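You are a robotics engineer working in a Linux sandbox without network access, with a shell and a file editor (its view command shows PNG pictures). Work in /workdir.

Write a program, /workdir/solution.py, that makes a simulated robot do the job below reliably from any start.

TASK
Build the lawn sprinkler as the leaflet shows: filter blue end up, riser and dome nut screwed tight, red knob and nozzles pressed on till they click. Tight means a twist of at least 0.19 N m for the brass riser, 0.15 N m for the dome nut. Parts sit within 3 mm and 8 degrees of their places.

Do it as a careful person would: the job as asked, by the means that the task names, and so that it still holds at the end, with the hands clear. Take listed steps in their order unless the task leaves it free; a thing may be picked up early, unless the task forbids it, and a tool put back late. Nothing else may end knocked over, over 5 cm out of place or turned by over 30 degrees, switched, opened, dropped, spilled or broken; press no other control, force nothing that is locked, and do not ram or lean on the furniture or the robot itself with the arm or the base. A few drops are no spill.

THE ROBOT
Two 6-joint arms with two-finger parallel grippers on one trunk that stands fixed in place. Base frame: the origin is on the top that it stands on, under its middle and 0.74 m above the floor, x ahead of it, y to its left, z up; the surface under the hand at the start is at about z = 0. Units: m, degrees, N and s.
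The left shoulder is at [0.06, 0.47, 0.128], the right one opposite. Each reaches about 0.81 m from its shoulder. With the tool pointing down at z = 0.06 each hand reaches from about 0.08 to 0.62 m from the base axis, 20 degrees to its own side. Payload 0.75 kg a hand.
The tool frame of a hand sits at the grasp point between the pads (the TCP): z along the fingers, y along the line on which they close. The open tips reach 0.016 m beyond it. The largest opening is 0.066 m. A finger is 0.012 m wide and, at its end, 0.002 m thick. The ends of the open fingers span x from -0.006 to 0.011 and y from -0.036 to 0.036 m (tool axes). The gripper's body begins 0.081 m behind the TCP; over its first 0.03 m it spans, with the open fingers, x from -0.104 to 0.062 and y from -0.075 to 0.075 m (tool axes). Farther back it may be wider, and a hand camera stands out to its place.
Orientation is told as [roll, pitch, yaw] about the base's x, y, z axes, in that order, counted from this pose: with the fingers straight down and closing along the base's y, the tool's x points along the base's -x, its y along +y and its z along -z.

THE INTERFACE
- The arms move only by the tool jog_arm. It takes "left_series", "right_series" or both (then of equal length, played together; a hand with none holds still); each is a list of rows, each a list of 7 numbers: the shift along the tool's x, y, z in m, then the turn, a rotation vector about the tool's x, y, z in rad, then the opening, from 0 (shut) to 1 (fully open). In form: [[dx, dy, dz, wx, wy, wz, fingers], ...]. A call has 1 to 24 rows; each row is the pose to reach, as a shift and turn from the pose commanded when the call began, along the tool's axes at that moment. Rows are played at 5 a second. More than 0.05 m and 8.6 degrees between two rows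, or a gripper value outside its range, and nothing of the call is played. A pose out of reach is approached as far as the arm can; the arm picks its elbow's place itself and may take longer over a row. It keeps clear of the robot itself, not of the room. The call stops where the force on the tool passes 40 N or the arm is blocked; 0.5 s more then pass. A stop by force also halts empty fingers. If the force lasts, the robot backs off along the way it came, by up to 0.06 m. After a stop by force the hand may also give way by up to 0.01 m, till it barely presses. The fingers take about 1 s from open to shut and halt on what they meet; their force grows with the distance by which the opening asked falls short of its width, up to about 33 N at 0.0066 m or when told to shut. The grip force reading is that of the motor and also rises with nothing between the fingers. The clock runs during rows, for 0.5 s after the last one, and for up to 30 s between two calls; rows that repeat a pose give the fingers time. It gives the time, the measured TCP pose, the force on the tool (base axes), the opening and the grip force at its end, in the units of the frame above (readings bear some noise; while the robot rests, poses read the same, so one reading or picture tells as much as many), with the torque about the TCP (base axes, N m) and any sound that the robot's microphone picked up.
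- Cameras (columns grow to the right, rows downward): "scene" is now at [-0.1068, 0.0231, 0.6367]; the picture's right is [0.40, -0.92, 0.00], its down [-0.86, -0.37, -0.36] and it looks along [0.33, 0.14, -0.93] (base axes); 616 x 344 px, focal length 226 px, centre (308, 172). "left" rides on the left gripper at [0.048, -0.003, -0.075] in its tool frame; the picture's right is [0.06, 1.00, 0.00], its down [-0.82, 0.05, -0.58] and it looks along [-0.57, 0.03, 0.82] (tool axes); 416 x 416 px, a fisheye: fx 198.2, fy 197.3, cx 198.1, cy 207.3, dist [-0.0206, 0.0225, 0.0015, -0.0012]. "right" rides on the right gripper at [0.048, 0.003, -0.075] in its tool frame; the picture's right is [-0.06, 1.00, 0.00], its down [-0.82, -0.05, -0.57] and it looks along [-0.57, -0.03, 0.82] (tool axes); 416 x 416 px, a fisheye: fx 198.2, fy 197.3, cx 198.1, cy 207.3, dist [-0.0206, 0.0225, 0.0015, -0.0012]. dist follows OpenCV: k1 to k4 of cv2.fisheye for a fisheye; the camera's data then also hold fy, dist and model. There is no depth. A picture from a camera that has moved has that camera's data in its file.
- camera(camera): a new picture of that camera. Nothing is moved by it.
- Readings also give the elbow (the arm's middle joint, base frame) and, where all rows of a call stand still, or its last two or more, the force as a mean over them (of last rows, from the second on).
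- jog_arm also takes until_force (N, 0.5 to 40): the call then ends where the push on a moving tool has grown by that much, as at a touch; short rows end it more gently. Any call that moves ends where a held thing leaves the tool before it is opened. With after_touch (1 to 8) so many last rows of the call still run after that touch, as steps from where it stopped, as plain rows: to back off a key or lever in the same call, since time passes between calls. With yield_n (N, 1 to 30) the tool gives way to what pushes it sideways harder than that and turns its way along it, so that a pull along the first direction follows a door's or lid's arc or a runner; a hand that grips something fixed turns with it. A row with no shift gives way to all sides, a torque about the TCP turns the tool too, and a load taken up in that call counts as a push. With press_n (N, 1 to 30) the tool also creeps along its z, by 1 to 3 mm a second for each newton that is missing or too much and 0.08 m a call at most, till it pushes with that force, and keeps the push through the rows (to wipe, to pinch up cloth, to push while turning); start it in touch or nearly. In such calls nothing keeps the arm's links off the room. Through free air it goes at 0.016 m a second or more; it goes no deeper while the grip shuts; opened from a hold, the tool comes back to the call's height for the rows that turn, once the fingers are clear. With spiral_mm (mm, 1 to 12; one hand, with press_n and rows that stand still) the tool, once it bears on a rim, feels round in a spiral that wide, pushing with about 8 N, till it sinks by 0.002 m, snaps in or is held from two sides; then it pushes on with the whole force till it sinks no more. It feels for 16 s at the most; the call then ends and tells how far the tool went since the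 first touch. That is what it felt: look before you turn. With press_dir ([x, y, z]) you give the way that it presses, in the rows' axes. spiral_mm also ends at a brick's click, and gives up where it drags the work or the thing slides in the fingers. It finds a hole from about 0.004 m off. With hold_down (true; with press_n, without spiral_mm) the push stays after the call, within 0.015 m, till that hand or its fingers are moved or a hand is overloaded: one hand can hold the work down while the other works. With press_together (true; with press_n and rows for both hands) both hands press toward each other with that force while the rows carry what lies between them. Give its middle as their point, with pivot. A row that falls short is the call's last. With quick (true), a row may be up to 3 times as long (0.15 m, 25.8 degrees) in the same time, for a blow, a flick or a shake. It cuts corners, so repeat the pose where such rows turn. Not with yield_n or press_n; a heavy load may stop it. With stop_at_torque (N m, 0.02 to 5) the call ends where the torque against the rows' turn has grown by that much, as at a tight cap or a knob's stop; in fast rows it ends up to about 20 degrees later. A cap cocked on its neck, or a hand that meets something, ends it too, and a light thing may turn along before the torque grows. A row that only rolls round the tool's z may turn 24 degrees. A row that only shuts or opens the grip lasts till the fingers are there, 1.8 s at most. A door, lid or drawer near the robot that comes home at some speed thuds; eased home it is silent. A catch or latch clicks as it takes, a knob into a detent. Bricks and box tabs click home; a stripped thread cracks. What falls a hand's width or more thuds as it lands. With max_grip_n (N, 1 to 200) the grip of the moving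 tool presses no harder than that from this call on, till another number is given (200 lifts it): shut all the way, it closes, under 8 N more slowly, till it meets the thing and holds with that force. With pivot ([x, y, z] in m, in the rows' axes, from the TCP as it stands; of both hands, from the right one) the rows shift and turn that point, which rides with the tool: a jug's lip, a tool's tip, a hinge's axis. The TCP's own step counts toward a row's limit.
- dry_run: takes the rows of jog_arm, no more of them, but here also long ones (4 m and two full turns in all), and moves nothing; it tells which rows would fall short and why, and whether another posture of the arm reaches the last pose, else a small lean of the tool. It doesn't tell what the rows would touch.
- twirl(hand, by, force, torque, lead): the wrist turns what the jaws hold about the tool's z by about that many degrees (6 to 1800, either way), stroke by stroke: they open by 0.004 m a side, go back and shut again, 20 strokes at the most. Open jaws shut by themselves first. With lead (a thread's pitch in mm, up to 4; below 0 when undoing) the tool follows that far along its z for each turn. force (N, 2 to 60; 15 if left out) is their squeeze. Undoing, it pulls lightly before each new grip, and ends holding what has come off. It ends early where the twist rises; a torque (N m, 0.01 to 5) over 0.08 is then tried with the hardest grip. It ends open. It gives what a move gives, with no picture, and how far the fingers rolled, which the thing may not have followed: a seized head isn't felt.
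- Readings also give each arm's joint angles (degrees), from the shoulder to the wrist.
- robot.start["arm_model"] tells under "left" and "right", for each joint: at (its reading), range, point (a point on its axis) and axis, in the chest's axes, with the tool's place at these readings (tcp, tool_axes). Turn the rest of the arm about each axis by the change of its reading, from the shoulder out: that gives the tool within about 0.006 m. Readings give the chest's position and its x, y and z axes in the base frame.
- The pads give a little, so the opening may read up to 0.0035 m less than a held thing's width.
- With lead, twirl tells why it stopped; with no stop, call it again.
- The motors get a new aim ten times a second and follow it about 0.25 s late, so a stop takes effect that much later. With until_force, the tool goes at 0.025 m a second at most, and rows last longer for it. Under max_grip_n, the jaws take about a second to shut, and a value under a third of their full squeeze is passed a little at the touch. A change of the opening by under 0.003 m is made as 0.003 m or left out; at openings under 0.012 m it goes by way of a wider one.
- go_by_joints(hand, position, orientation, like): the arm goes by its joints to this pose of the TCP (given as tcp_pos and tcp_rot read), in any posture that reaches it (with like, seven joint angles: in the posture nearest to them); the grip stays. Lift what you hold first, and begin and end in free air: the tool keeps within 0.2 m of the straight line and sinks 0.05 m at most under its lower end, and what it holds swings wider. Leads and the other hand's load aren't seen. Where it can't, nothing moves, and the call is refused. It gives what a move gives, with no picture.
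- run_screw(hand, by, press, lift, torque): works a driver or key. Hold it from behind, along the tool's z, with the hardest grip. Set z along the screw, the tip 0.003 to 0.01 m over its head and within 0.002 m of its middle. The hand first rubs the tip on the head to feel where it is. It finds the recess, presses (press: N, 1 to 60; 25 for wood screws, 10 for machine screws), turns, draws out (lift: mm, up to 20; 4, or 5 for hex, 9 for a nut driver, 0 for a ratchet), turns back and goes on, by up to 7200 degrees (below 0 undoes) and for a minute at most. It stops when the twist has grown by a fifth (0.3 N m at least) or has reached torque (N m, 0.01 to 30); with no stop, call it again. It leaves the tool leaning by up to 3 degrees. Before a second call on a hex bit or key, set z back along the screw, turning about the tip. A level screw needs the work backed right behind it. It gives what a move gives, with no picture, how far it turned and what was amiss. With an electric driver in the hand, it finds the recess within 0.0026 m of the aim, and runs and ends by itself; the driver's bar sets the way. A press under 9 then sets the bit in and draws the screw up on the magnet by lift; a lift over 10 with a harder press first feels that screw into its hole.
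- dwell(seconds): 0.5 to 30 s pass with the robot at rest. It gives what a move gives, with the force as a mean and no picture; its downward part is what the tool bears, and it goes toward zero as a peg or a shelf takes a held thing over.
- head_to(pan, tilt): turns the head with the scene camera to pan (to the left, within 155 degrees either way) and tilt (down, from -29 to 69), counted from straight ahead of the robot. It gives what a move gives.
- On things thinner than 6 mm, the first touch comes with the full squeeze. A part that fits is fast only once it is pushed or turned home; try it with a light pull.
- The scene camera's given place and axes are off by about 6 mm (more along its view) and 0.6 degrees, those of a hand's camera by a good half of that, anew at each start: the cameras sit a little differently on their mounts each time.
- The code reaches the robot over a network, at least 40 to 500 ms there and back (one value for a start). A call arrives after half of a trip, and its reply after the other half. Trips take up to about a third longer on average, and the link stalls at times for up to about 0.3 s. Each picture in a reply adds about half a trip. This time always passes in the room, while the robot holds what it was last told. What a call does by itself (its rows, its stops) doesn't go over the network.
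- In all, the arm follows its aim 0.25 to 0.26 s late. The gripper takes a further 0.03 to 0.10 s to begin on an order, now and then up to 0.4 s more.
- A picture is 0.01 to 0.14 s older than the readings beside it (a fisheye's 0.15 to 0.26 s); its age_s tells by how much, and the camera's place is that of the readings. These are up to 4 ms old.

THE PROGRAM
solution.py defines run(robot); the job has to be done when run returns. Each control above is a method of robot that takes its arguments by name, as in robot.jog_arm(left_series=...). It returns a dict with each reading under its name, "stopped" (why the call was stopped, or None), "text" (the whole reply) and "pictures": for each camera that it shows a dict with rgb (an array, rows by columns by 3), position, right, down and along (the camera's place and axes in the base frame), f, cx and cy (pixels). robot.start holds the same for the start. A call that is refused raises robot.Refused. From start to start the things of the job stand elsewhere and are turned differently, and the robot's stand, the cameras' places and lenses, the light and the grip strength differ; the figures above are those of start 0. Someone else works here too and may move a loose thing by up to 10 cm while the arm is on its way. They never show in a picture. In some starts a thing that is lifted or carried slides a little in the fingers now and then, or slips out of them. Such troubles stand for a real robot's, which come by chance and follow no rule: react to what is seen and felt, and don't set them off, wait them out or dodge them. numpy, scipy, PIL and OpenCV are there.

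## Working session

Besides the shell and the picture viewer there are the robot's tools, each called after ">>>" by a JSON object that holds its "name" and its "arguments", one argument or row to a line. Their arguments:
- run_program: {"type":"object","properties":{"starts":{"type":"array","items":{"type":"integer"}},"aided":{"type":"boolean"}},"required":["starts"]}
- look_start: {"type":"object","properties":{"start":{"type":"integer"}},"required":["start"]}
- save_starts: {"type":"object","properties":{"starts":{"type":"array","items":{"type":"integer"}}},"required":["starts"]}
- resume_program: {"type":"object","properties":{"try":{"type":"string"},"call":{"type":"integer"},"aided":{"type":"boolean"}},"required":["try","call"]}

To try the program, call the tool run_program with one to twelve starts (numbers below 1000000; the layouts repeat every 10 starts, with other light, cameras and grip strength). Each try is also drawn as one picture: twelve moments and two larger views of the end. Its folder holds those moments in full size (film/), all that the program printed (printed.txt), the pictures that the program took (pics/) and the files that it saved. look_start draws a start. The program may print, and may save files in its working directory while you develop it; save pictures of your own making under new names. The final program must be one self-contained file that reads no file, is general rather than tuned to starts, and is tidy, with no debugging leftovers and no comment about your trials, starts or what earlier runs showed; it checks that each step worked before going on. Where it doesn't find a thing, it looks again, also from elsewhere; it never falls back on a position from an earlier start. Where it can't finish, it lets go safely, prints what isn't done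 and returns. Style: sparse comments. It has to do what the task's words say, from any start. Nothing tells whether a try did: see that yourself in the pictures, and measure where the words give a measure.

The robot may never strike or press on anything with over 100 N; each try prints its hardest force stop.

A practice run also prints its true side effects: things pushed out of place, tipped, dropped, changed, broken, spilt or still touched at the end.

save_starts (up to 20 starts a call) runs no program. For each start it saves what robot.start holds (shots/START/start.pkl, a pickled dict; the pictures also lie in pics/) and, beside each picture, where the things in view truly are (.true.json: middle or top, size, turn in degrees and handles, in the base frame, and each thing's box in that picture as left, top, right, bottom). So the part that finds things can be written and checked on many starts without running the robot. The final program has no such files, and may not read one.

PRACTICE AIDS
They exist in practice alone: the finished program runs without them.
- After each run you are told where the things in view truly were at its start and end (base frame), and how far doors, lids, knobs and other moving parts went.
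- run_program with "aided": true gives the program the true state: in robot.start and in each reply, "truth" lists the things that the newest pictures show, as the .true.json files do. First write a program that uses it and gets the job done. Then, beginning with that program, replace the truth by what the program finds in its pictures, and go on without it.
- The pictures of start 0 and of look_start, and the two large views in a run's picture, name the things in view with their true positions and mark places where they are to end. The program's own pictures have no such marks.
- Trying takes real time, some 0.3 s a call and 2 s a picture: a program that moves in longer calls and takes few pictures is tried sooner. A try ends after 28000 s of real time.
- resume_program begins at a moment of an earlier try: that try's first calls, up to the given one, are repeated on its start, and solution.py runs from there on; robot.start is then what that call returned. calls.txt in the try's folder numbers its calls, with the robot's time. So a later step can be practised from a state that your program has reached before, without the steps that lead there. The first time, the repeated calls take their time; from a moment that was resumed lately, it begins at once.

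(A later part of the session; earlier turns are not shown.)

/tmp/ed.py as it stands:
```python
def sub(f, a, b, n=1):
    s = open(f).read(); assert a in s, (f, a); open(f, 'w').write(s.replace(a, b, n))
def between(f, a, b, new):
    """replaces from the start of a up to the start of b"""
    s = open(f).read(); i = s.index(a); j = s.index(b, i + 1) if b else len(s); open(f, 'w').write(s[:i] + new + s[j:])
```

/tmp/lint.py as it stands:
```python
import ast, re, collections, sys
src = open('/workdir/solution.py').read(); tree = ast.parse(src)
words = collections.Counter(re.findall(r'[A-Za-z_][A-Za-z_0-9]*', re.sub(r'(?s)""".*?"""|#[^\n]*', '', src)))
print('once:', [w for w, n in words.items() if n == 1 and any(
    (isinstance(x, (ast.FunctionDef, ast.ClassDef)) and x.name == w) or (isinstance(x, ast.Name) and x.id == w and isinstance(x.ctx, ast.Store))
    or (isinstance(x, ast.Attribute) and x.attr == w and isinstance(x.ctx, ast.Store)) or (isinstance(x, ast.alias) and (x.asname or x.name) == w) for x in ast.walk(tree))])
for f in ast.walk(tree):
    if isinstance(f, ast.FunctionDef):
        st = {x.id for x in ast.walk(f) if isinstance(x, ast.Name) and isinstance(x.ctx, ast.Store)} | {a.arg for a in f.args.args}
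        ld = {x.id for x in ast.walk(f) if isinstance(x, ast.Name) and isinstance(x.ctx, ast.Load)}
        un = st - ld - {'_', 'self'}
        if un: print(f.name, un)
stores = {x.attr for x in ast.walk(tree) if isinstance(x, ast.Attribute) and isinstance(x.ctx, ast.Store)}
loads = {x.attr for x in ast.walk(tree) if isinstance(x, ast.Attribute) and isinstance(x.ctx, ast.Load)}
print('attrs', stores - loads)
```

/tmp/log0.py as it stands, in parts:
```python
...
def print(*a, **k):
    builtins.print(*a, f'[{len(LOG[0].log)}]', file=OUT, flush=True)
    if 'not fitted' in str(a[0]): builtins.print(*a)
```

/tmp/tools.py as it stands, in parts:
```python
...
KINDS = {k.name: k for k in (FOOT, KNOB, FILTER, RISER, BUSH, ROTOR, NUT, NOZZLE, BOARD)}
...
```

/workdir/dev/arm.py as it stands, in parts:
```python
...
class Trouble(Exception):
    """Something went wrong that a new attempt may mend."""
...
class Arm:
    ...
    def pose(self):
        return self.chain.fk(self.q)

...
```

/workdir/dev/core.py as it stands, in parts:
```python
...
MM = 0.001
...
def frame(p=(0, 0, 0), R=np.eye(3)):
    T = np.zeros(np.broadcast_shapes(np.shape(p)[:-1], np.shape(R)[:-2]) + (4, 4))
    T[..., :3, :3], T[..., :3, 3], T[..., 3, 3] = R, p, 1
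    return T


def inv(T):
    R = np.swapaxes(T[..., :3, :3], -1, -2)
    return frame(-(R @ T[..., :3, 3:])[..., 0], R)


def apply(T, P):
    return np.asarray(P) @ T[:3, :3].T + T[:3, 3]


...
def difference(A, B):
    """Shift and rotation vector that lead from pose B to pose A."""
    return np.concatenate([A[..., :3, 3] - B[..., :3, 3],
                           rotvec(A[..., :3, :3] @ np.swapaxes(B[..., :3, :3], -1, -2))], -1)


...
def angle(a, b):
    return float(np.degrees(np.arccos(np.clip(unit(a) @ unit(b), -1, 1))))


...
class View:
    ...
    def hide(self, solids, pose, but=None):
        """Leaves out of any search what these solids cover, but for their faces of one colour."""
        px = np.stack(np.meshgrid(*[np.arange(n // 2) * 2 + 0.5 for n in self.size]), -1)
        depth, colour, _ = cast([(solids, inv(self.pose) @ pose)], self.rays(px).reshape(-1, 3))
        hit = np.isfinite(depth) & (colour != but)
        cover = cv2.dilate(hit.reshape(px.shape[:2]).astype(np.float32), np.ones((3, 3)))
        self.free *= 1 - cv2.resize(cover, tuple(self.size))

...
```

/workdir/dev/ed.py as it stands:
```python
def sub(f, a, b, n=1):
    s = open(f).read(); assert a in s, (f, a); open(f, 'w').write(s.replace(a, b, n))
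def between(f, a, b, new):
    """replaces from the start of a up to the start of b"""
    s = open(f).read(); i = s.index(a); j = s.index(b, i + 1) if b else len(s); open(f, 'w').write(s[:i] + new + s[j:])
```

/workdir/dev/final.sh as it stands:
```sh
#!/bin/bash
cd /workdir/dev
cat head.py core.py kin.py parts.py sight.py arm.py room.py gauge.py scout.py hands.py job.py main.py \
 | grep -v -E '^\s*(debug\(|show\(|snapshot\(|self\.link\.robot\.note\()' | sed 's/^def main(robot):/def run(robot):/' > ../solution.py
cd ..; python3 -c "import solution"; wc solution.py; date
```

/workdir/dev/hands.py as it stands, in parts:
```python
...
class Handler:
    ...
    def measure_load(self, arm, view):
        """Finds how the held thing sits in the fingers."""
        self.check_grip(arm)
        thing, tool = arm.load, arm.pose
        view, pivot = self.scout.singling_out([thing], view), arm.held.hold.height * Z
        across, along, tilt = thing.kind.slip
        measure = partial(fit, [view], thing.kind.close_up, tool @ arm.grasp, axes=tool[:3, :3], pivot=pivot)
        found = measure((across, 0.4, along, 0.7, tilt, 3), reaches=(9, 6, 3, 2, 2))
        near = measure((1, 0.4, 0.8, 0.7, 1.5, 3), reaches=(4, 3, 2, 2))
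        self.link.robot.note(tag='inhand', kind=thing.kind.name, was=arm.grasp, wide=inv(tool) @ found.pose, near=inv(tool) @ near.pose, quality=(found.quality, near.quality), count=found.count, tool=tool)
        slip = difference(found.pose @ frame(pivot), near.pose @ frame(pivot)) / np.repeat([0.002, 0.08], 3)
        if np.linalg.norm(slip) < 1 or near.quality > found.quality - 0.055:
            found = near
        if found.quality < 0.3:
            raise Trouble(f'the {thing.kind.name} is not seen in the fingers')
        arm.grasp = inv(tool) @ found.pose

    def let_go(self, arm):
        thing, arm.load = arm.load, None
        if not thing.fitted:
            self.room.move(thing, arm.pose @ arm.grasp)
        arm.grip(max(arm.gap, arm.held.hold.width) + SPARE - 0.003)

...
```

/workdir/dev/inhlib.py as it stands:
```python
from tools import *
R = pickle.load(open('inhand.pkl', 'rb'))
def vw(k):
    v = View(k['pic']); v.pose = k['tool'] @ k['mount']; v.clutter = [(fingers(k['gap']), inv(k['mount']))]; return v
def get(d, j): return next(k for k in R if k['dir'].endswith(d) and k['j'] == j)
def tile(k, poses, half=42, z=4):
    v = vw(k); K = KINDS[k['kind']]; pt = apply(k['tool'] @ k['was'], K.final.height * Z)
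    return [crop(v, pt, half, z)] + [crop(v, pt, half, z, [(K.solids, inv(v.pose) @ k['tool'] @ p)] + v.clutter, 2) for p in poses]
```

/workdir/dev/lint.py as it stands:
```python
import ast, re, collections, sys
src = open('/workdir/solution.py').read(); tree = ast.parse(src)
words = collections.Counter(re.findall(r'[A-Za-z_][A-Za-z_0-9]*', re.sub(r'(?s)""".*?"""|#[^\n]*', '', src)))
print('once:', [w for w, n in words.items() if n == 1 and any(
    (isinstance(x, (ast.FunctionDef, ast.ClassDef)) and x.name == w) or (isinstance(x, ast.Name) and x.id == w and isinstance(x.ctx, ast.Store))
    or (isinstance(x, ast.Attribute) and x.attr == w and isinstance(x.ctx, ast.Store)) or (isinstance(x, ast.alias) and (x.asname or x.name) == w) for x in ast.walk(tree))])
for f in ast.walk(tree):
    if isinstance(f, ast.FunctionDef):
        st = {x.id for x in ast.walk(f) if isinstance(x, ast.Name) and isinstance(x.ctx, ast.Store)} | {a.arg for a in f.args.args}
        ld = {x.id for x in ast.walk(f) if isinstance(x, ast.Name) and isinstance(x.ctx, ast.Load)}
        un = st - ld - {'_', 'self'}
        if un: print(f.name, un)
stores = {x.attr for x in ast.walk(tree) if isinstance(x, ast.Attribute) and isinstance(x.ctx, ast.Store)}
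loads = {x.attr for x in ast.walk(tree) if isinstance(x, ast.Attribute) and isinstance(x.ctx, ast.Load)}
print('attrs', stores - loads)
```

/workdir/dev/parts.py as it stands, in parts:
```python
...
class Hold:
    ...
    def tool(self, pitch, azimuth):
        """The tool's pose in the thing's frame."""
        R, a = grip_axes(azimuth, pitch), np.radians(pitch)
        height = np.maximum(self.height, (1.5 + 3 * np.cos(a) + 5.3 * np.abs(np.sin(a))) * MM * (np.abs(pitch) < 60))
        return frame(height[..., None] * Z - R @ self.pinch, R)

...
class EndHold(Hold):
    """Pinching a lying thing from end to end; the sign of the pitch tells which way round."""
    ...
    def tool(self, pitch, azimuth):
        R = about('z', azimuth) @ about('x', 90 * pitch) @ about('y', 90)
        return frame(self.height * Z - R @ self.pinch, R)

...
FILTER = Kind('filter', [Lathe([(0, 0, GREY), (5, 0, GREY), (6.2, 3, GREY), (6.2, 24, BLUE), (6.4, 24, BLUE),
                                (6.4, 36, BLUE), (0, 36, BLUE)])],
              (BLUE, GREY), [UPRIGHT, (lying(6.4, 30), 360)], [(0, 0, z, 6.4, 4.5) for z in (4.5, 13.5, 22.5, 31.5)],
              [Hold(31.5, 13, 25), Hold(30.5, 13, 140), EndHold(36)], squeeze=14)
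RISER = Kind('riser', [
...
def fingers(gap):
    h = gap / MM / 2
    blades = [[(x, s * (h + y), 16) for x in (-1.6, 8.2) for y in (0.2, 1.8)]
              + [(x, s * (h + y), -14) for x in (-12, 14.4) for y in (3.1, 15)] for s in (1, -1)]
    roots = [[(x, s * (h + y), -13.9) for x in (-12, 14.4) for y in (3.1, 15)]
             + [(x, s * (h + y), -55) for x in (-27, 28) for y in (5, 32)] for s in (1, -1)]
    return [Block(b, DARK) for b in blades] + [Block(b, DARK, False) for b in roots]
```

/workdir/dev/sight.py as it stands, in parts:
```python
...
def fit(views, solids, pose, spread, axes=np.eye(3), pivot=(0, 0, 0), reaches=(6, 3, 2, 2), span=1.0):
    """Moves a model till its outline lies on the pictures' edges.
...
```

View /tmp/a.png

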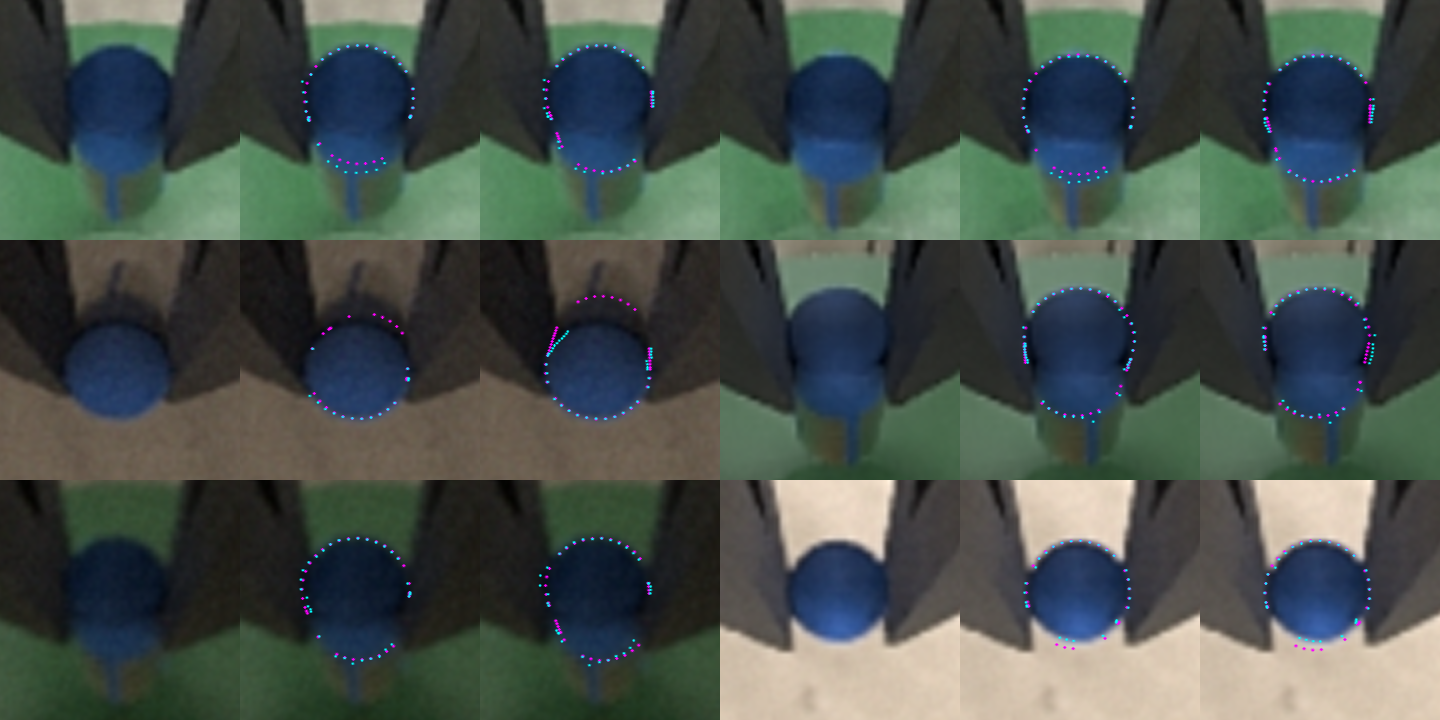

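```bash
cd /workdir/dev; export PYTHONPATH=$PYTHONPATH:.; grep -n "^def fit" -A48 sight.py; cat > /tmp/t.py <<'E'
from inhlib import *
F = [k for k in R if k['kind'] == 'filter' and k['truth']]
def go(k, slip):
    K = FILTER; v = vw(k); v.hide(fingers(k['gap']), k['tool']); tool = k['tool']; pivot = 31 * MM * Z
    m = partial(fit, [v], K.close_up, tool @ k['was'], axes=tool[:3, :3], pivot=pivot)
    found = m((slip[0], 0.4, slip[1], 0.7, slip[2], 3), reaches=(9, 6, 3, 2, 2)); near = m((1, 0.4, 0.8, 0.7, 1.5, 3), reaches=(4, 3, 2, 2))
    s = difference(found.pose @ frame(pivot), near.pose @ frame(pivot)) / np.repeat([0.002, 0.08], 3)
    if np.linalg.norm(s) < 1 or near.quality > found.quality - 0.055: found = near
    d = (apply(found.pose, K.middle) - k['truth']['centre']) / MM
    return np.hypot(*d[:2]), d[2], angle(found.pose[:3, 2], Z) - k['truth']['tilt']
for slip in ((4, 4, 10), (4, 4, 4), (4, 4, 2), (4, 2, 2), (3, 2, 1.5), (1, 0.8, 1.5)):
    E = np.abs([go(k, slip) for k in F]); print(slip, 'mean', E.mean(0), 'top', np.sort(E, 0)[-4:].T.round(1).tolist())
E
python3 /tmp/t.py
```

```text
114:def fit(views, solids, pose, spread, axes=np.eye(3), pivot=(0, 0, 0), reaches=(6, 3, 2, 2), span=1.0):
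115-    """Moves a model till its outline lies on the pictures' edges.
116-
117-    `spread` tells how far it may be off along and about `axes`, in mm and degrees.
118-    Only what lies within `span` of the pivot counts."""
119-    centre = apply(pose, pivot)
120-    prior = 1 / np.maximum(np.r_[np.array(spread[:3]) * MM, np.radians(spread[3:])], 1e-6) ** 2
121-    x, now = np.zeros(6), pose
122-    for reach in reaches:
123-        J, offset, match = [], [], []
124-        for view in views:
125-            P, px, normal, colour = outline(view, [(solids, inv(view.pose) @ now)] + view.clutter, 0)
126-            near = np.linalg.norm(apply(view.pose, P) - apply(now, pivot), axis=1) < span
127-            P, px, normal, colour = P[near], px[near], normal[near], colour[:, near]
128-            if len(P):
129-                o, m = find_edges(view, px, normal, colour, reach)
130-                g = np.stack([((view.project(P + 1e-5 * e) - px) * normal).sum(1) / 1e-5
131-                              for e in axes.T @ view.pose[:3, :3]], 1)
132-                lever = (apply(view.pose, P) - apply(now, pivot)) @ axes
133-                J.append(np.hstack([g, np.cross(lever, g)]))
134-                offset.append(o)
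135-                match.append(m)
136-        if sum(map(len, J)) < 6:
137-            return Fit(pose, 0.0, 0, np.zeros((6, 6)))
138-        J, offset, match = np.vstack(J), np.concatenate(offset), np.concatenate(match)
139-        trust = ramp(match, 0.08, 0.4) * min(1, 40 * len(views) / len(J)) / 0.35 ** 2
140-        step = np.zeros(6)
141-        for k in range(8):
142-            weight = trust / (1 + ((J @ step - offset) / max(0.45, reach / (1.5 + k))) ** 2)
143-            H = J.T @ (J * weight[:, None])
144-            step = np.linalg.solve(H + np.diag(prior), J.T @ (weight * offset) - prior * x)
145-        x = x + step
146-        R = Rot.from_rotvec(axes @ x[3:]).as_matrix()
147-        now = frame(centre + axes @ x[:3] + R @ (pose[:3, 3] - centre), R @ pose[:3, :3])
148-    good = (match > 0.1) / (1 + ((J @ step - offset) / 1.0) ** 4)
149-    return Fit(now, float(good.mean()), len(J), H)
150-
151-
152-def showing(view, solids, pose, colour):
153-    """How well the picture has a colour where a model's visible faces have it."""
154-    T = inv(view.pose) @ pose
155-    corners = view.project(np.vstack([apply(T @ s.T, s.contour(inv(T @ s.T)[:3, 3], 0.02)[0]) for s in solids]))
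156-    low, high = np.clip(corners.min(0), 0, view.size - 1), np.clip(corners.max(0), 0, view.size - 1)
157-    lines = [np.arange(a, b, max(0.5, (b - a) / 120)) for a, b in zip(low, high)]
158-    px = np.stack(np.meshgrid(*lines), -1).reshape(-1, 2)
159-    px = px[view.inside(px)]
160-    _, colours, owner = cast([(solids, T)] + view.clutter, view.rays(px))
161-    px = px[(owner == 0) & (colours == colour)]
162-    return float(view.sample(view.colour[..., colour], px).mean()) if len(px) > 4 else 0.0
(4, 4, 10) mean [3.94 1.89 1.36] top [[6.5, 7.2, 7.6, 7.6], [5.2, 5.8, 6.6, 7.1], [3.3, 6.6, 6.7, 12.3]]
(4, 4, 4) mean [3.93 1.72 1.16] top [[6.5, 7.2, 7.6, 7.6], [4.3, 5.2, 6.2, 6.8], [2.3, 2.7, 6.7, 9.7]]
(4, 4, 2) mean [3.93 1.82 1.1 ] top [[6.8, 7.2, 7.6, 7.6], [4.3, 5.2, 6.4, 12.2], [2.7, 3.0, 3.4, 6.7]]
(4, 2, 2) mean [3.83 1.65 1.08] top [[6.5, 7.2, 7.6, 7.6], [4.1, 4.3, 5.2, 6.1], [2.3, 2.7, 4.1, 6.7]]
(3, 2, 1.5) mean [3.83 1.64 1.08] top [[6.5, 7.2, 7.6, 7.6], [4.1, 4.3, 5.2, 5.8], [2.3, 2.7, 4.3, 6.7]]
(1, 0.8, 1.5) mean [3.82 1.62 1.09] top [[6.5, 7.2, 7.6, 7.6], [4.1, 4.3, 4.8, 5.2], [2.3, 2.7, 4.9, 6.7]]
```

```bash
cd /workdir/dev; export PYTHONPATH=$PYTHONPATH:.; python3 - <<'E'
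from ed import *
sub('parts.py', "EndHold(36)], squeeze=14)", "EndHold(36)], squeeze=14, slip=(3, 2, 2))")
E
python3 - <<'E'
from inhlib import *
import collections
n = collections.Counter()
for k in R:
    if k['kind'] == 'filter' or not k['truth']: continue
    K = KINDS[k['kind']]; piv = frame(K.final.height * Z); n[k['kind']] += 1
    s = difference(k['wide'] @ piv, k['near'] @ piv) / np.repeat([0.002, 0.08], 3)
    wide = not (np.linalg.norm(s) < 1 or k['quality'][1] > k['quality'][0] - 0.055)
    f = lambda p: angle((k['tool'] @ k[p])[:3, 2], Z)
    t = k['truth']['tilt']; est = f('wide' if wide else 'near'); e = min(abs(est - t), abs(180 - est - t))
    if wide or e > 5:
        print(k['dir'][-11:], k['j'], k['kind'], 'WIDE' * wide, 'true', t, 'was %.0f wide %.0f near %.0f' % (f('was'), f('wide'), f('near')), np.round(k['quality'], 2), (difference(k['wide'] @ piv, k['was'] @ piv)[:3] / MM).round(1))
print(n)
E
```

```text
042_start25 387 red knob WIDE true 11 was 0 wide 10 near 4 [0.93 0.87] [ 0.3 -0.2  0.2]
042_start31 1426 nozzle WIDE true 1 was 0 wide 14 near 1 [0.93 0.67] [ 1.5 -0.1 -2.8]
042_start31 1614 nozzle WIDE true 0 was 0 wide 14 near 2 [0.89 0.78] [ 2.9 -0.1 -2.3]
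042_start32 940 bush WIDE true 1 was 0 wide 13 near 2 [0.78 0.61] [-2.3 -0.1  0.1]
042_start33 1051 bush WIDE true 0 was 0 wide 1 near 0 [0.55 0.08] [ 5.2  0.1 -0.2]
042_start33 1814 nozzle WIDE true 0 was 0 wide 5 near 1 [0.65 0.6 ] [ 1.   0.1 -4.3]
042_start33 1938 nozzle WIDE true 0 was 0 wide 0 near 0 [0.4  0.33] [-1.9  0.   2.3]
042_start33 2148 nozzle WIDE true 1 was 0 wide 4 near 0 [0.72 0.53] [-1.9  0.2  4.1]
042_start34 1844 nozzle WIDE true 0 was 0 wide 14 near 5 [0.92 0.8 ] [ 3.1 -0.3 -4.3]
042_start37 1653 nozzle WIDE true 0 was 0 wide 10 near 3 [0.82 0.76] [-0.2 -0.3  0.2]
042_start37 1796 nozzle WIDE true 1 was 0 wide 11 near 6 [0.92 0.83] [ 3.2 -0.1 -3.6]
042_start39 1814 nozzle WIDE true 0 was 0 wide 12 near 6 [0.94 0.85] [ 3.4  0.  -3.6]
043_start40 1498 nozzle WIDE true 1 was 0 wide 5 near 3 [0.94 0.67] [ 1.8 -0.3 -3.6]
043_start41 1644 nozzle WIDE true 0 was 0 wide 13 near 1 [0.89 0.75] [ 2.5 -0.  -4.1]
043_start43 2323 nozzle WIDE true 26 was 0 wide 23 near 3 [0.89 0.74] [-1.1  0.1 -3.7]
043_start45 605 riser WIDE true 5 was 0 wide 3 near 2 [0.69 0.46] [-0.1 -0.1  6.5]
043_start45 1590 nozzle WIDE true 1 was 0 wide 2 near 0 [0.8  0.73] [-1.5  0.   3.3]
043_start48 1521 nozzle WIDE true 1 was 0 wide 14 near 0 [0.75 0.64] [ 1.5 -0.  -0.6]
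043_start48 1845 nozzle WIDE true 0 was 0 wide 17 near 1 [0.72 0.57] [ 2.7 -0.2 -2.2]
043_start49 1846 nozzle WIDE true 5 was 1 wide 8 near 3 [0.86 0.73] [ 4.9 -0.1 -7.1]
043_start50 1188 nozzle WIDE true 0 was 0 wide 17 near 1 [0.98 0.9 ] [ 4. -0. -5.]
043_start50 1494 nozzle  true 11 was 0 wide 2 near 0 [0.88 0.9 ] [ 0.9  0.  -0.5]
043_start50 1555 nozzle WIDE true 14 was 0 wide 14 near 0 [0.9 0.8] [-0.8  0.1 -1. ]
043_start50 1569 nozzle  true 0 was 0 wide 5 near 5 [0.97 0.98] [-0.1 -0.   0.3]
043_start56 1408 nozzle WIDE true 0 was 0 wide 4 near 1 [0.98 0.89] [-1.8  0.7  4.6]
044_start57 870 bush WIDE true 0 was 0 wide 13 near 1 [0.53 0.47] [ 1.6  0.  -3.1]
044_start57 1191 nozzle WIDE true 0 was 0 wide 2 near 1 [0.71 0.66] [-1.2 -0.   2.6]
044_start57 1333 nozzle WIDE true 1 was 0 wide 11 near 4 [0.83 0.62] [ 2.8 -0.1 -4.8]
044_start57 1509 nozzle WIDE true 1 was 0 wide 2 near 2 [0.89 0.7 ] [-3.7 -0.3  6.1]
044_start58 807 riser  true 6 was 0 wide 0 near 0 [0.65 0.65] [-0.8 -0.2  0.4]
044_start58 847 riser  true 6 was 0 wide 0 near 0 [0.66 0.66] [-0.1  0.   0.4]
044_start58 931 riser  true 6 was 0 wide 1 near 1 [0.6 0.6] [ 0.6  0.1 -0.5]
044_start58 996 riser  true 7 was 0 wide 0 near 0 [0.64 0.65] [-0.5  0.   0.3]
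044_start58 1038 riser  true 6 was 0 wide 0 near 0 [0.66 0.66] [ 0.  -0.   0.1]
044_start58 1095 riser  true 6 was 0 wide 0 near 0 [0.62 0.64] [0.1 0.1 0.1]
044_start58 2261 nozzle WIDE true 1 was 1 wide 16 near 2 [0.78 0.69] [ 3.1  0.  -1.1]
044_start58 2664 nozzle WIDE true 0 was 0 wide 13 near 2 [0.61 0.54] [-1.2 -0.2  4.5]
044_start59 1724 nozzle WIDE true 0 was 0 wide 0 near 3 [0.81 0.64] [ 2.6 -0.3 -5.2]
044_start59 1946 nozzle WIDE true 1 was 0 wide 12 near 5 [0.96 0.71] [ 3.3 -0.2 -4.5]
044_start61 1628 nozzle WIDE true 0 was 0 wide 9 near 4 [0.9  0.78] [ 2.7 -0.  -3.1]
044_start61 1839 nozzle WIDE true 0 was 0 wide 10 near 4 [0.93 0.75] [ 3.2 -0.1 -4.2]
044_start62 1329 nozzle WIDE true 0 was 0 wide 6 near 6 [0.76 0.68] [ 3.5 -0.4 -5. ]
044_start62 1480 nozzle WIDE true 0 was 0 wide 4 near 1 [0.88 0.69] [-3.  -0.1  6.5]
044_start62 1648 nozzle WIDE true 0 was 0 wide 1 near 0 [0.5  0.38] [-3.4 -0.2  3.7]
045_start59 1926 nozzle WIDE true 0 was 0 wide 3 near 2 [0.8 0.7] [ 2.1 -0.3 -4.8]
045_start68 1646 nozzle WIDE true 0 was 0 wide 5 near 0 [0.81 0.74] [-1.6  0.1  6.6]
045_start68 1726 nozzle WIDE true 4 was 0 wide 8 near 1 [0.93 0.87] [-0.5 -0.   1.4]
045_start69 1978 nozzle WIDE true 0 was 0 wide 5 near 1 [0.77 0.7 ] [ 0.5 -0.3  1.9]
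046_start66 1453 nozzle WIDE true 1 was 0 wide 3 near 2 [0.88 0.76] [-1.6  0.7  4. ]
Counter({'nozzle': 298, 'bush': 105, 'riser': 104, 'dome nut': 63, 'red knob': 46, 'rotor': 45})
```

```bash
cd /workdir/dev; export PYTHONPATH=$PYTHONPATH:.; cat > /tmp/t.py <<'E'
from inhlib import *
out = []
for k in R:
    if not k['truth'] or k['kind'] not in ('nozzle', 'bush', 'red knob'): continue
    K = KINDS[k['kind']]; slip = K.slip
    v = vw(k); v.hide(fingers(k['gap']), k['tool']); tool = k['tool']; pivot = K.final.height * Z
    m = partial(fit, [v], K.close_up, tool @ k['was'], axes=tool[:3, :3], pivot=pivot)
    found = m((slip[0], 0.4, slip[1], 0.7, slip[2], 3), reaches=(9, 6, 3, 2, 2)); near = m((1, 0.4, 0.8, 0.7, 1.5, 3), reaches=(4, 3, 2, 2))
    s = difference(found.pose @ frame(pivot), near.pose @ frame(pivot)) / np.repeat([0.002, 0.08], 3)
    wide = not (np.linalg.norm(s) < 1 or near.quality > found.quality - 0.055)
    dz = lambda f: (apply(f.pose, K.middle) - k['truth']['centre'])[2] / MM
    out.append((k['dir'], k['kind'], dz(near)))
    if wide:
        same = [o[2] for o in out[:-1] if o[0] == k['dir']]
        print(k['dir'][-11:], k['j'], k['kind'], 'tilt true', k['truth']['tilt'], 'wide %.0f near %.0f' % (angle(found.pose[:3, 2], Z), angle(near.pose[:3, 2], Z)), 'dz wide %.1f near %.1f (usual %.1f)' % (dz(found), dz(near), np.median(same) if same else 0), 'q %.2f %.2f' % (found.quality, near.quality), (difference(inv(tool) @ found.pose @ frame(pivot), k['was'] @ frame(pivot))[:3] / MM).round(1))
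E
python3 /tmp/t.py
```

```text
042_start25 387 red knob tilt true 11 wide 11 near 5 dz wide -1.6 near -0.4 (usual -0.8) q 0.97 0.90 [-0.3 -0.2  1. ]
042_start31 723 bush tilt true 1 wide 3 near 1 dz wide 4.7 near 2.6 (usual -2.4) q 0.48 0.43 [ 0.4 -0.5 -2.7]
042_start31 1006 bush tilt true 1 wide 6 near 1 dz wide 1.2 near -0.8 (usual -1.2) q 0.37 0.30 [ 1.7 -0.6 -1.6]
042_start32 940 bush tilt true 1 wide 13 near 2 dz wide 2.1 near 0.7 (usual 0.8) q 0.78 0.61 [-2.3 -0.1  0.1]
042_start32 981 bush tilt true 1 wide 5 near 2 dz wide 1.4 near -1.4 (usual 0.8) q 0.60 0.48 [ 1.8  0.2 -3.8]
042_start33 1051 bush tilt true 0 wide 1 near 0 dz wide 3.3 near 5.2 (usual -1.0) q 0.56 0.07 [ 5.3  0.1 -0.3]
042_start33 1938 nozzle tilt true 0 wide 0 near 0 dz wide -0.8 near -0.2 (usual -1.1) q 0.40 0.33 [-1.9  0.   2.3]
042_start33 1990 nozzle tilt true 0 wide 5 near 1 dz wide -12.7 near -2.3 (usual -0.7) q 0.82 0.77 [-5.1  0.4  9.9]
042_start33 2148 nozzle tilt true 1 wide 4 near 0 dz wide -2.5 near -0.7 (usual -0.7) q 0.71 0.53 [-1.9  0.2  4.2]
042_start33 2194 nozzle tilt true 0 wide 5 near 1 dz wide -9.9 near -1.2 (usual -0.7) q 0.85 0.76 [-3.9  0.5  9.1]
042_start34 1081 bush tilt true 1 wide 5 near 2 dz wide 4.8 near 0.1 (usual 0.5) q 0.40 0.32 [ 2.8 -0.7 -4.1]
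042_start34 1688 nozzle tilt true 1 wide 1 near 1 dz wide 0.4 near -1.9 (usual -0.2) q 0.87 0.81 [ 2.3 -0.2 -4.6]
042_start34 1735 nozzle tilt true 0 wide 4 near 1 dz wide -5.2 near -1.2 (usual -0.4) q 0.94 0.87 [-2.6  0.7  4. ]
043_start40 1498 nozzle tilt true 1 wide 1 near 1 dz wide -1.2 near -3.0 (usual -1.4) q 0.78 0.71 [ 1.3 -0.2 -2.7]
043_start41 712 bush tilt true 1 wide 4 near 1 dz wide 3.1 near 0.7 (usual -0.7) q 0.56 0.49 [ 2.1 -0.  -3.7]
043_start41 1644 nozzle tilt true 0 wide 0 near 1 dz wide 0.4 near -1.3 (usual -0.3) q 0.83 0.71 [ 1.5  0.  -3.9]
043_start43 2323 nozzle tilt true 26 wide 25 near 2 dz wide -0.8 near -0.3 (usual -0.6) q 0.86 0.63 [-1.9 -0.1 -1.8]
043_start48 816 bush tilt true 1 wide 3 near 2 dz wide 4.9 near 2.1 (usual -1.2) q 0.45 0.39 [ 1.5 -0.3 -3.9]
043_start49 1846 nozzle tilt true 5 wide 7 near 5 dz wide 0.3 near -3.8 (usual -1.0) q 0.83 0.75 [ 4.5  0.  -6.3]
043_start50 1188 nozzle tilt true 0 wide 1 near 1 dz wide -0.7 near -3.0 (usual -1.0) q 0.95 0.88 [ 2.7  0.  -4.8]
043_start50 1555 nozzle tilt true 14 wide 10 near 1 dz wide -1.5 near 0.4 (usual -1.3) q 0.89 0.68 [-1.3 -0.   1.3]
043_start56 1635 nozzle tilt true 0 wide 1 near 1 dz wide -4.1 near -2.1 (usual -2.0) q 0.92 0.86 [-1.4  0.2  3.6]
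043_start56 1822 nozzle tilt true 1 wide 1 near 1 dz wide -7.2 near -1.6 (usual -2.1) q 0.91 0.82 [-3.9  0.6  7.6]
044_start57 870 bush tilt true 0 wide 7 near 2 dz wide 5.9 near -0.3 (usual -0.3) q 0.36 0.30 [ 3.5  0.1 -5.8]
044_start57 1509 nozzle tilt true 1 wide 2 near 2 dz wide -2.5 near -0.9 (usual -0.4) q 0.87 0.70 [-3.7 -0.3  6.2]
044_start58 2664 nozzle tilt true 0 wide 5 near 1 dz wide -11.0 near -2.1 (usual -1.2) q 0.69 0.61 [-3.   0.   9.4]
044_start59 1294 bush tilt true 3 wide 8 near 2 dz wide 2.6 near 0.7 (usual 0.4) q 0.47 0.38 [-1.4 -0.7 -2.8]
044_start62 1329 nozzle tilt true 0 wide 1 near 2 dz wide -0.6 near -4.4 (usual 0.5) q 0.77 0.65 [ 3.1 -0.1 -4.5]
044_start62 1480 nozzle tilt true 0 wide 5 near 1 dz wide -4.0 near -1.4 (usual -0.2) q 0.85 0.68 [-3.  -0.2  6.7]
044_start62 1648 nozzle tilt true 0 wide 1 near 0 dz wide -1.4 near -0.6 (usual -1.4) q 0.50 0.38 [-3.4 -0.2  3.7]
045_start59 1736 nozzle tilt true 1 wide 2 near 1 dz wide -1.8 near -1.4 (usual -0.4) q 0.85 0.74 [-3.1  0.4  5.6]
045_start59 1926 nozzle tilt true 0 wide 3 near 2 dz wide 1.1 near -2.5 (usual -1.1) q 0.80 0.70 [ 2.1 -0.3 -4.8]
045_start65 946 bush tilt true 1 wide 1 near 0 dz wide 2.9 near 0.5 (usual -1.2) q 0.39 0.31 [ 1.9  0.3 -2.6]
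045_start67 889 bush tilt true 0 wide 5 near 1 dz wide 5.1 near -0.5 (usual -0.8) q 0.39 0.29 [ 3.4  0.2 -5.2]
045_start68 1646 nozzle tilt true 0 wide 5 near 0 dz wide -7.0 near -0.5 (usual -0.0) q 0.81 0.74 [-1.6  0.1  6.6]
045_start68 1726 nozzle tilt true 4 wide 7 near 1 dz wide -1.9 near -1.0 (usual -0.3) q 0.88 0.80 [-0.5 -0.   1.1]
045_start69 1978 nozzle tilt true 0 wide 5 near 1 dz wide -3.6 near -0.7 (usual -1.2) q 0.77 0.70 [ 0.5 -0.3  1.9]
045_start70 1483 nozzle tilt true 0 wide 8 near 1 dz wide -4.8 near -1.3 (usual -2.0) q 0.84 0.77 [-1.   0.   4.8]
046_start66 1063 bush tilt true 0 wide 3 near 1 dz wide 3.6 near 0.0 (usual -2.1) q 0.35 0.29 [ 2.1 -0.4 -3.9]
046_start66 1453 nozzle tilt true 1 wide 3 near 2 dz wide -8.1 near -5.2 (usual -2.0) q 0.88 0.76 [-1.6  0.7  4. ]
```

```bash
cd /workdir/dev; export PYTHONPATH=$PYTHONPATH:.; python3 - <<'E'
from ed import *
between('hands.py', "        slip = difference(found.pose", "    def let_go", '''        if max(found.quality, near.quality) < 0.3:
            raise Trouble(f'the {thing.kind.name} is not seen in the fingers')
        slide = np.linalg.norm(apply(found.pose, pivot) - apply(near.pose, pivot))
        arm.grasp = inv(tool) @ (found if found.quality > near.quality + 0.05 + 0.018 * slide / MM else near).pose

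''')
sub('hands.py', '''        """Finds how the held thing sits in the fingers."""''', '''        """Finds how the held thing sits in the fingers. The farther it seems to have slid, the better it must fit."""''')
sub('/tmp/t.py', "wide = not (np.linalg.norm(s) < 1 or near.quality > found.quality - 0.055)", "wide = found.quality > near.quality + 0.05 + 0.018 * 2 * np.linalg.norm(s[:3])")
sub('/tmp/t.py', "if not k['truth'] or k['kind'] not in ('nozzle', 'bush', 'red knob'): continue", "if not k['truth']: continue")
E
python3 /tmp/t.py
```

```text
042_start32 940 bush tilt true 1 wide 13 near 2 dz wide 2.1 near 0.7 (usual -0.8) q 0.78 0.61 [-2.3 -0.1  0.1]
042_start32 981 bush tilt true 1 wide 5 near 2 dz wide 1.4 near -1.4 (usual -0.7) q 0.60 0.48 [ 1.8  0.2 -3.8]
042_start33 1051 bush tilt true 0 wide 1 near 0 dz wide 3.3 near 5.2 (usual -0.0) q 0.56 0.07 [ 5.3  0.1 -0.3]
042_start33 2148 nozzle tilt true 1 wide 4 near 0 dz wide -2.5 near -0.7 (usual -0.6) q 0.71 0.53 [-1.9  0.2  4.2]
043_start41 1644 nozzle tilt true 0 wide 0 near 1 dz wide 0.4 near -1.3 (usual -0.3) q 0.83 0.71 [ 1.5  0.  -3.9]
043_start42 332 filter tilt true 1 wide 2 near 2 dz wide -1.5 near -0.9 (usual -2.0) q 0.86 0.79 [-0.7  0.2  0.9]
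043_start43 2323 nozzle tilt true 26 wide 25 near 2 dz wide -0.8 near -0.3 (usual -0.4) q 0.86 0.63 [-1.9 -0.1 -1.8]
043_start45 605 riser tilt true 5 wide 3 near 2 dz wide -0.2 near 3.4 (usual -1.2) q 0.69 0.45 [-0.3 -0.   6.6]
043_start50 1494 nozzle tilt true 11 wide 9 near 5 dz wide -0.4 near -0.2 (usual -0.9) q 0.92 0.86 [-0.4  0.  -0.3]
043_start50 1555 nozzle tilt true 14 wide 10 near 1 dz wide -1.5 near 0.4 (usual -0.8) q 0.89 0.68 [-1.3 -0.   1.3]
043_start53 1899 nozzle tilt true 1 wide 6 near 2 dz wide -2.0 near -1.6 (usual -0.7) q 0.91 0.83 [-0.6 -0.   1.9]
044_start57 1509 nozzle tilt true 1 wide 2 near 2 dz wide -2.5 near -0.9 (usual -0.4) q 0.87 0.70 [-3.7 -0.3  6.2]
044_start59 1294 bush tilt true 3 wide 8 near 2 dz wide 2.6 near 0.7 (usual -0.5) q 0.47 0.38 [-1.4 -0.7 -2.8]
044_start62 1329 nozzle tilt true 0 wide 1 near 2 dz wide -0.6 near -4.4 (usual -0.7) q 0.77 0.65 [ 3.1 -0.1 -4.5]
044_start62 1480 nozzle tilt true 0 wide 5 near 1 dz wide -4.0 near -1.4 (usual -0.8) q 0.85 0.68 [-3.  -0.2  6.7]
045_start59 1736 nozzle tilt true 1 wide 2 near 1 dz wide -1.8 near -1.4 (usual -0.6) q 0.85 0.74 [-3.1  0.4  5.6]
045_start65 1548 nozzle tilt true 1 wide 5 near 2 dz wide -1.9 near -1.4 (usual -0.7) q 0.91 0.83 [-0.2  0.1  2.5]
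045_start69 1652 nozzle tilt true 0 wide 4 near 1 dz wide -1.8 near -1.4 (usual 0.3) q 0.87 0.79 [-1.4  0.2  2.5]
046_start66 1453 nozzle tilt true 1 wide 3 near 2 dz wide -8.1 near -5.2 (usual -0.6) q 0.88 0.76 [-1.6  0.7  4. ]
49_start104 326 filter tilt true 0 wide 4 near 1 dz wide -6.1 near -3.4 (usual -1.6) q 0.73 0.56 [-1.2 -0.1  3.5]
```

```bash
cd /workdir/dev; export PYTHONPATH=$PYTHONPATH:.; ./final.sh; python3 lint.py; awk 'length>120' ../solution.py; grep -n "debug\|note(\|truth\|open(\|snapshot\|show(" ../solution.py; cp ../solution.py /workdir/dev/final_v2.txt
```

```text
  2247  13528 109968 solution.py
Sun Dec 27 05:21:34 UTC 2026
once: []
contour {'o'}
slip_on {'seat', 'step'}
attrs set()
```

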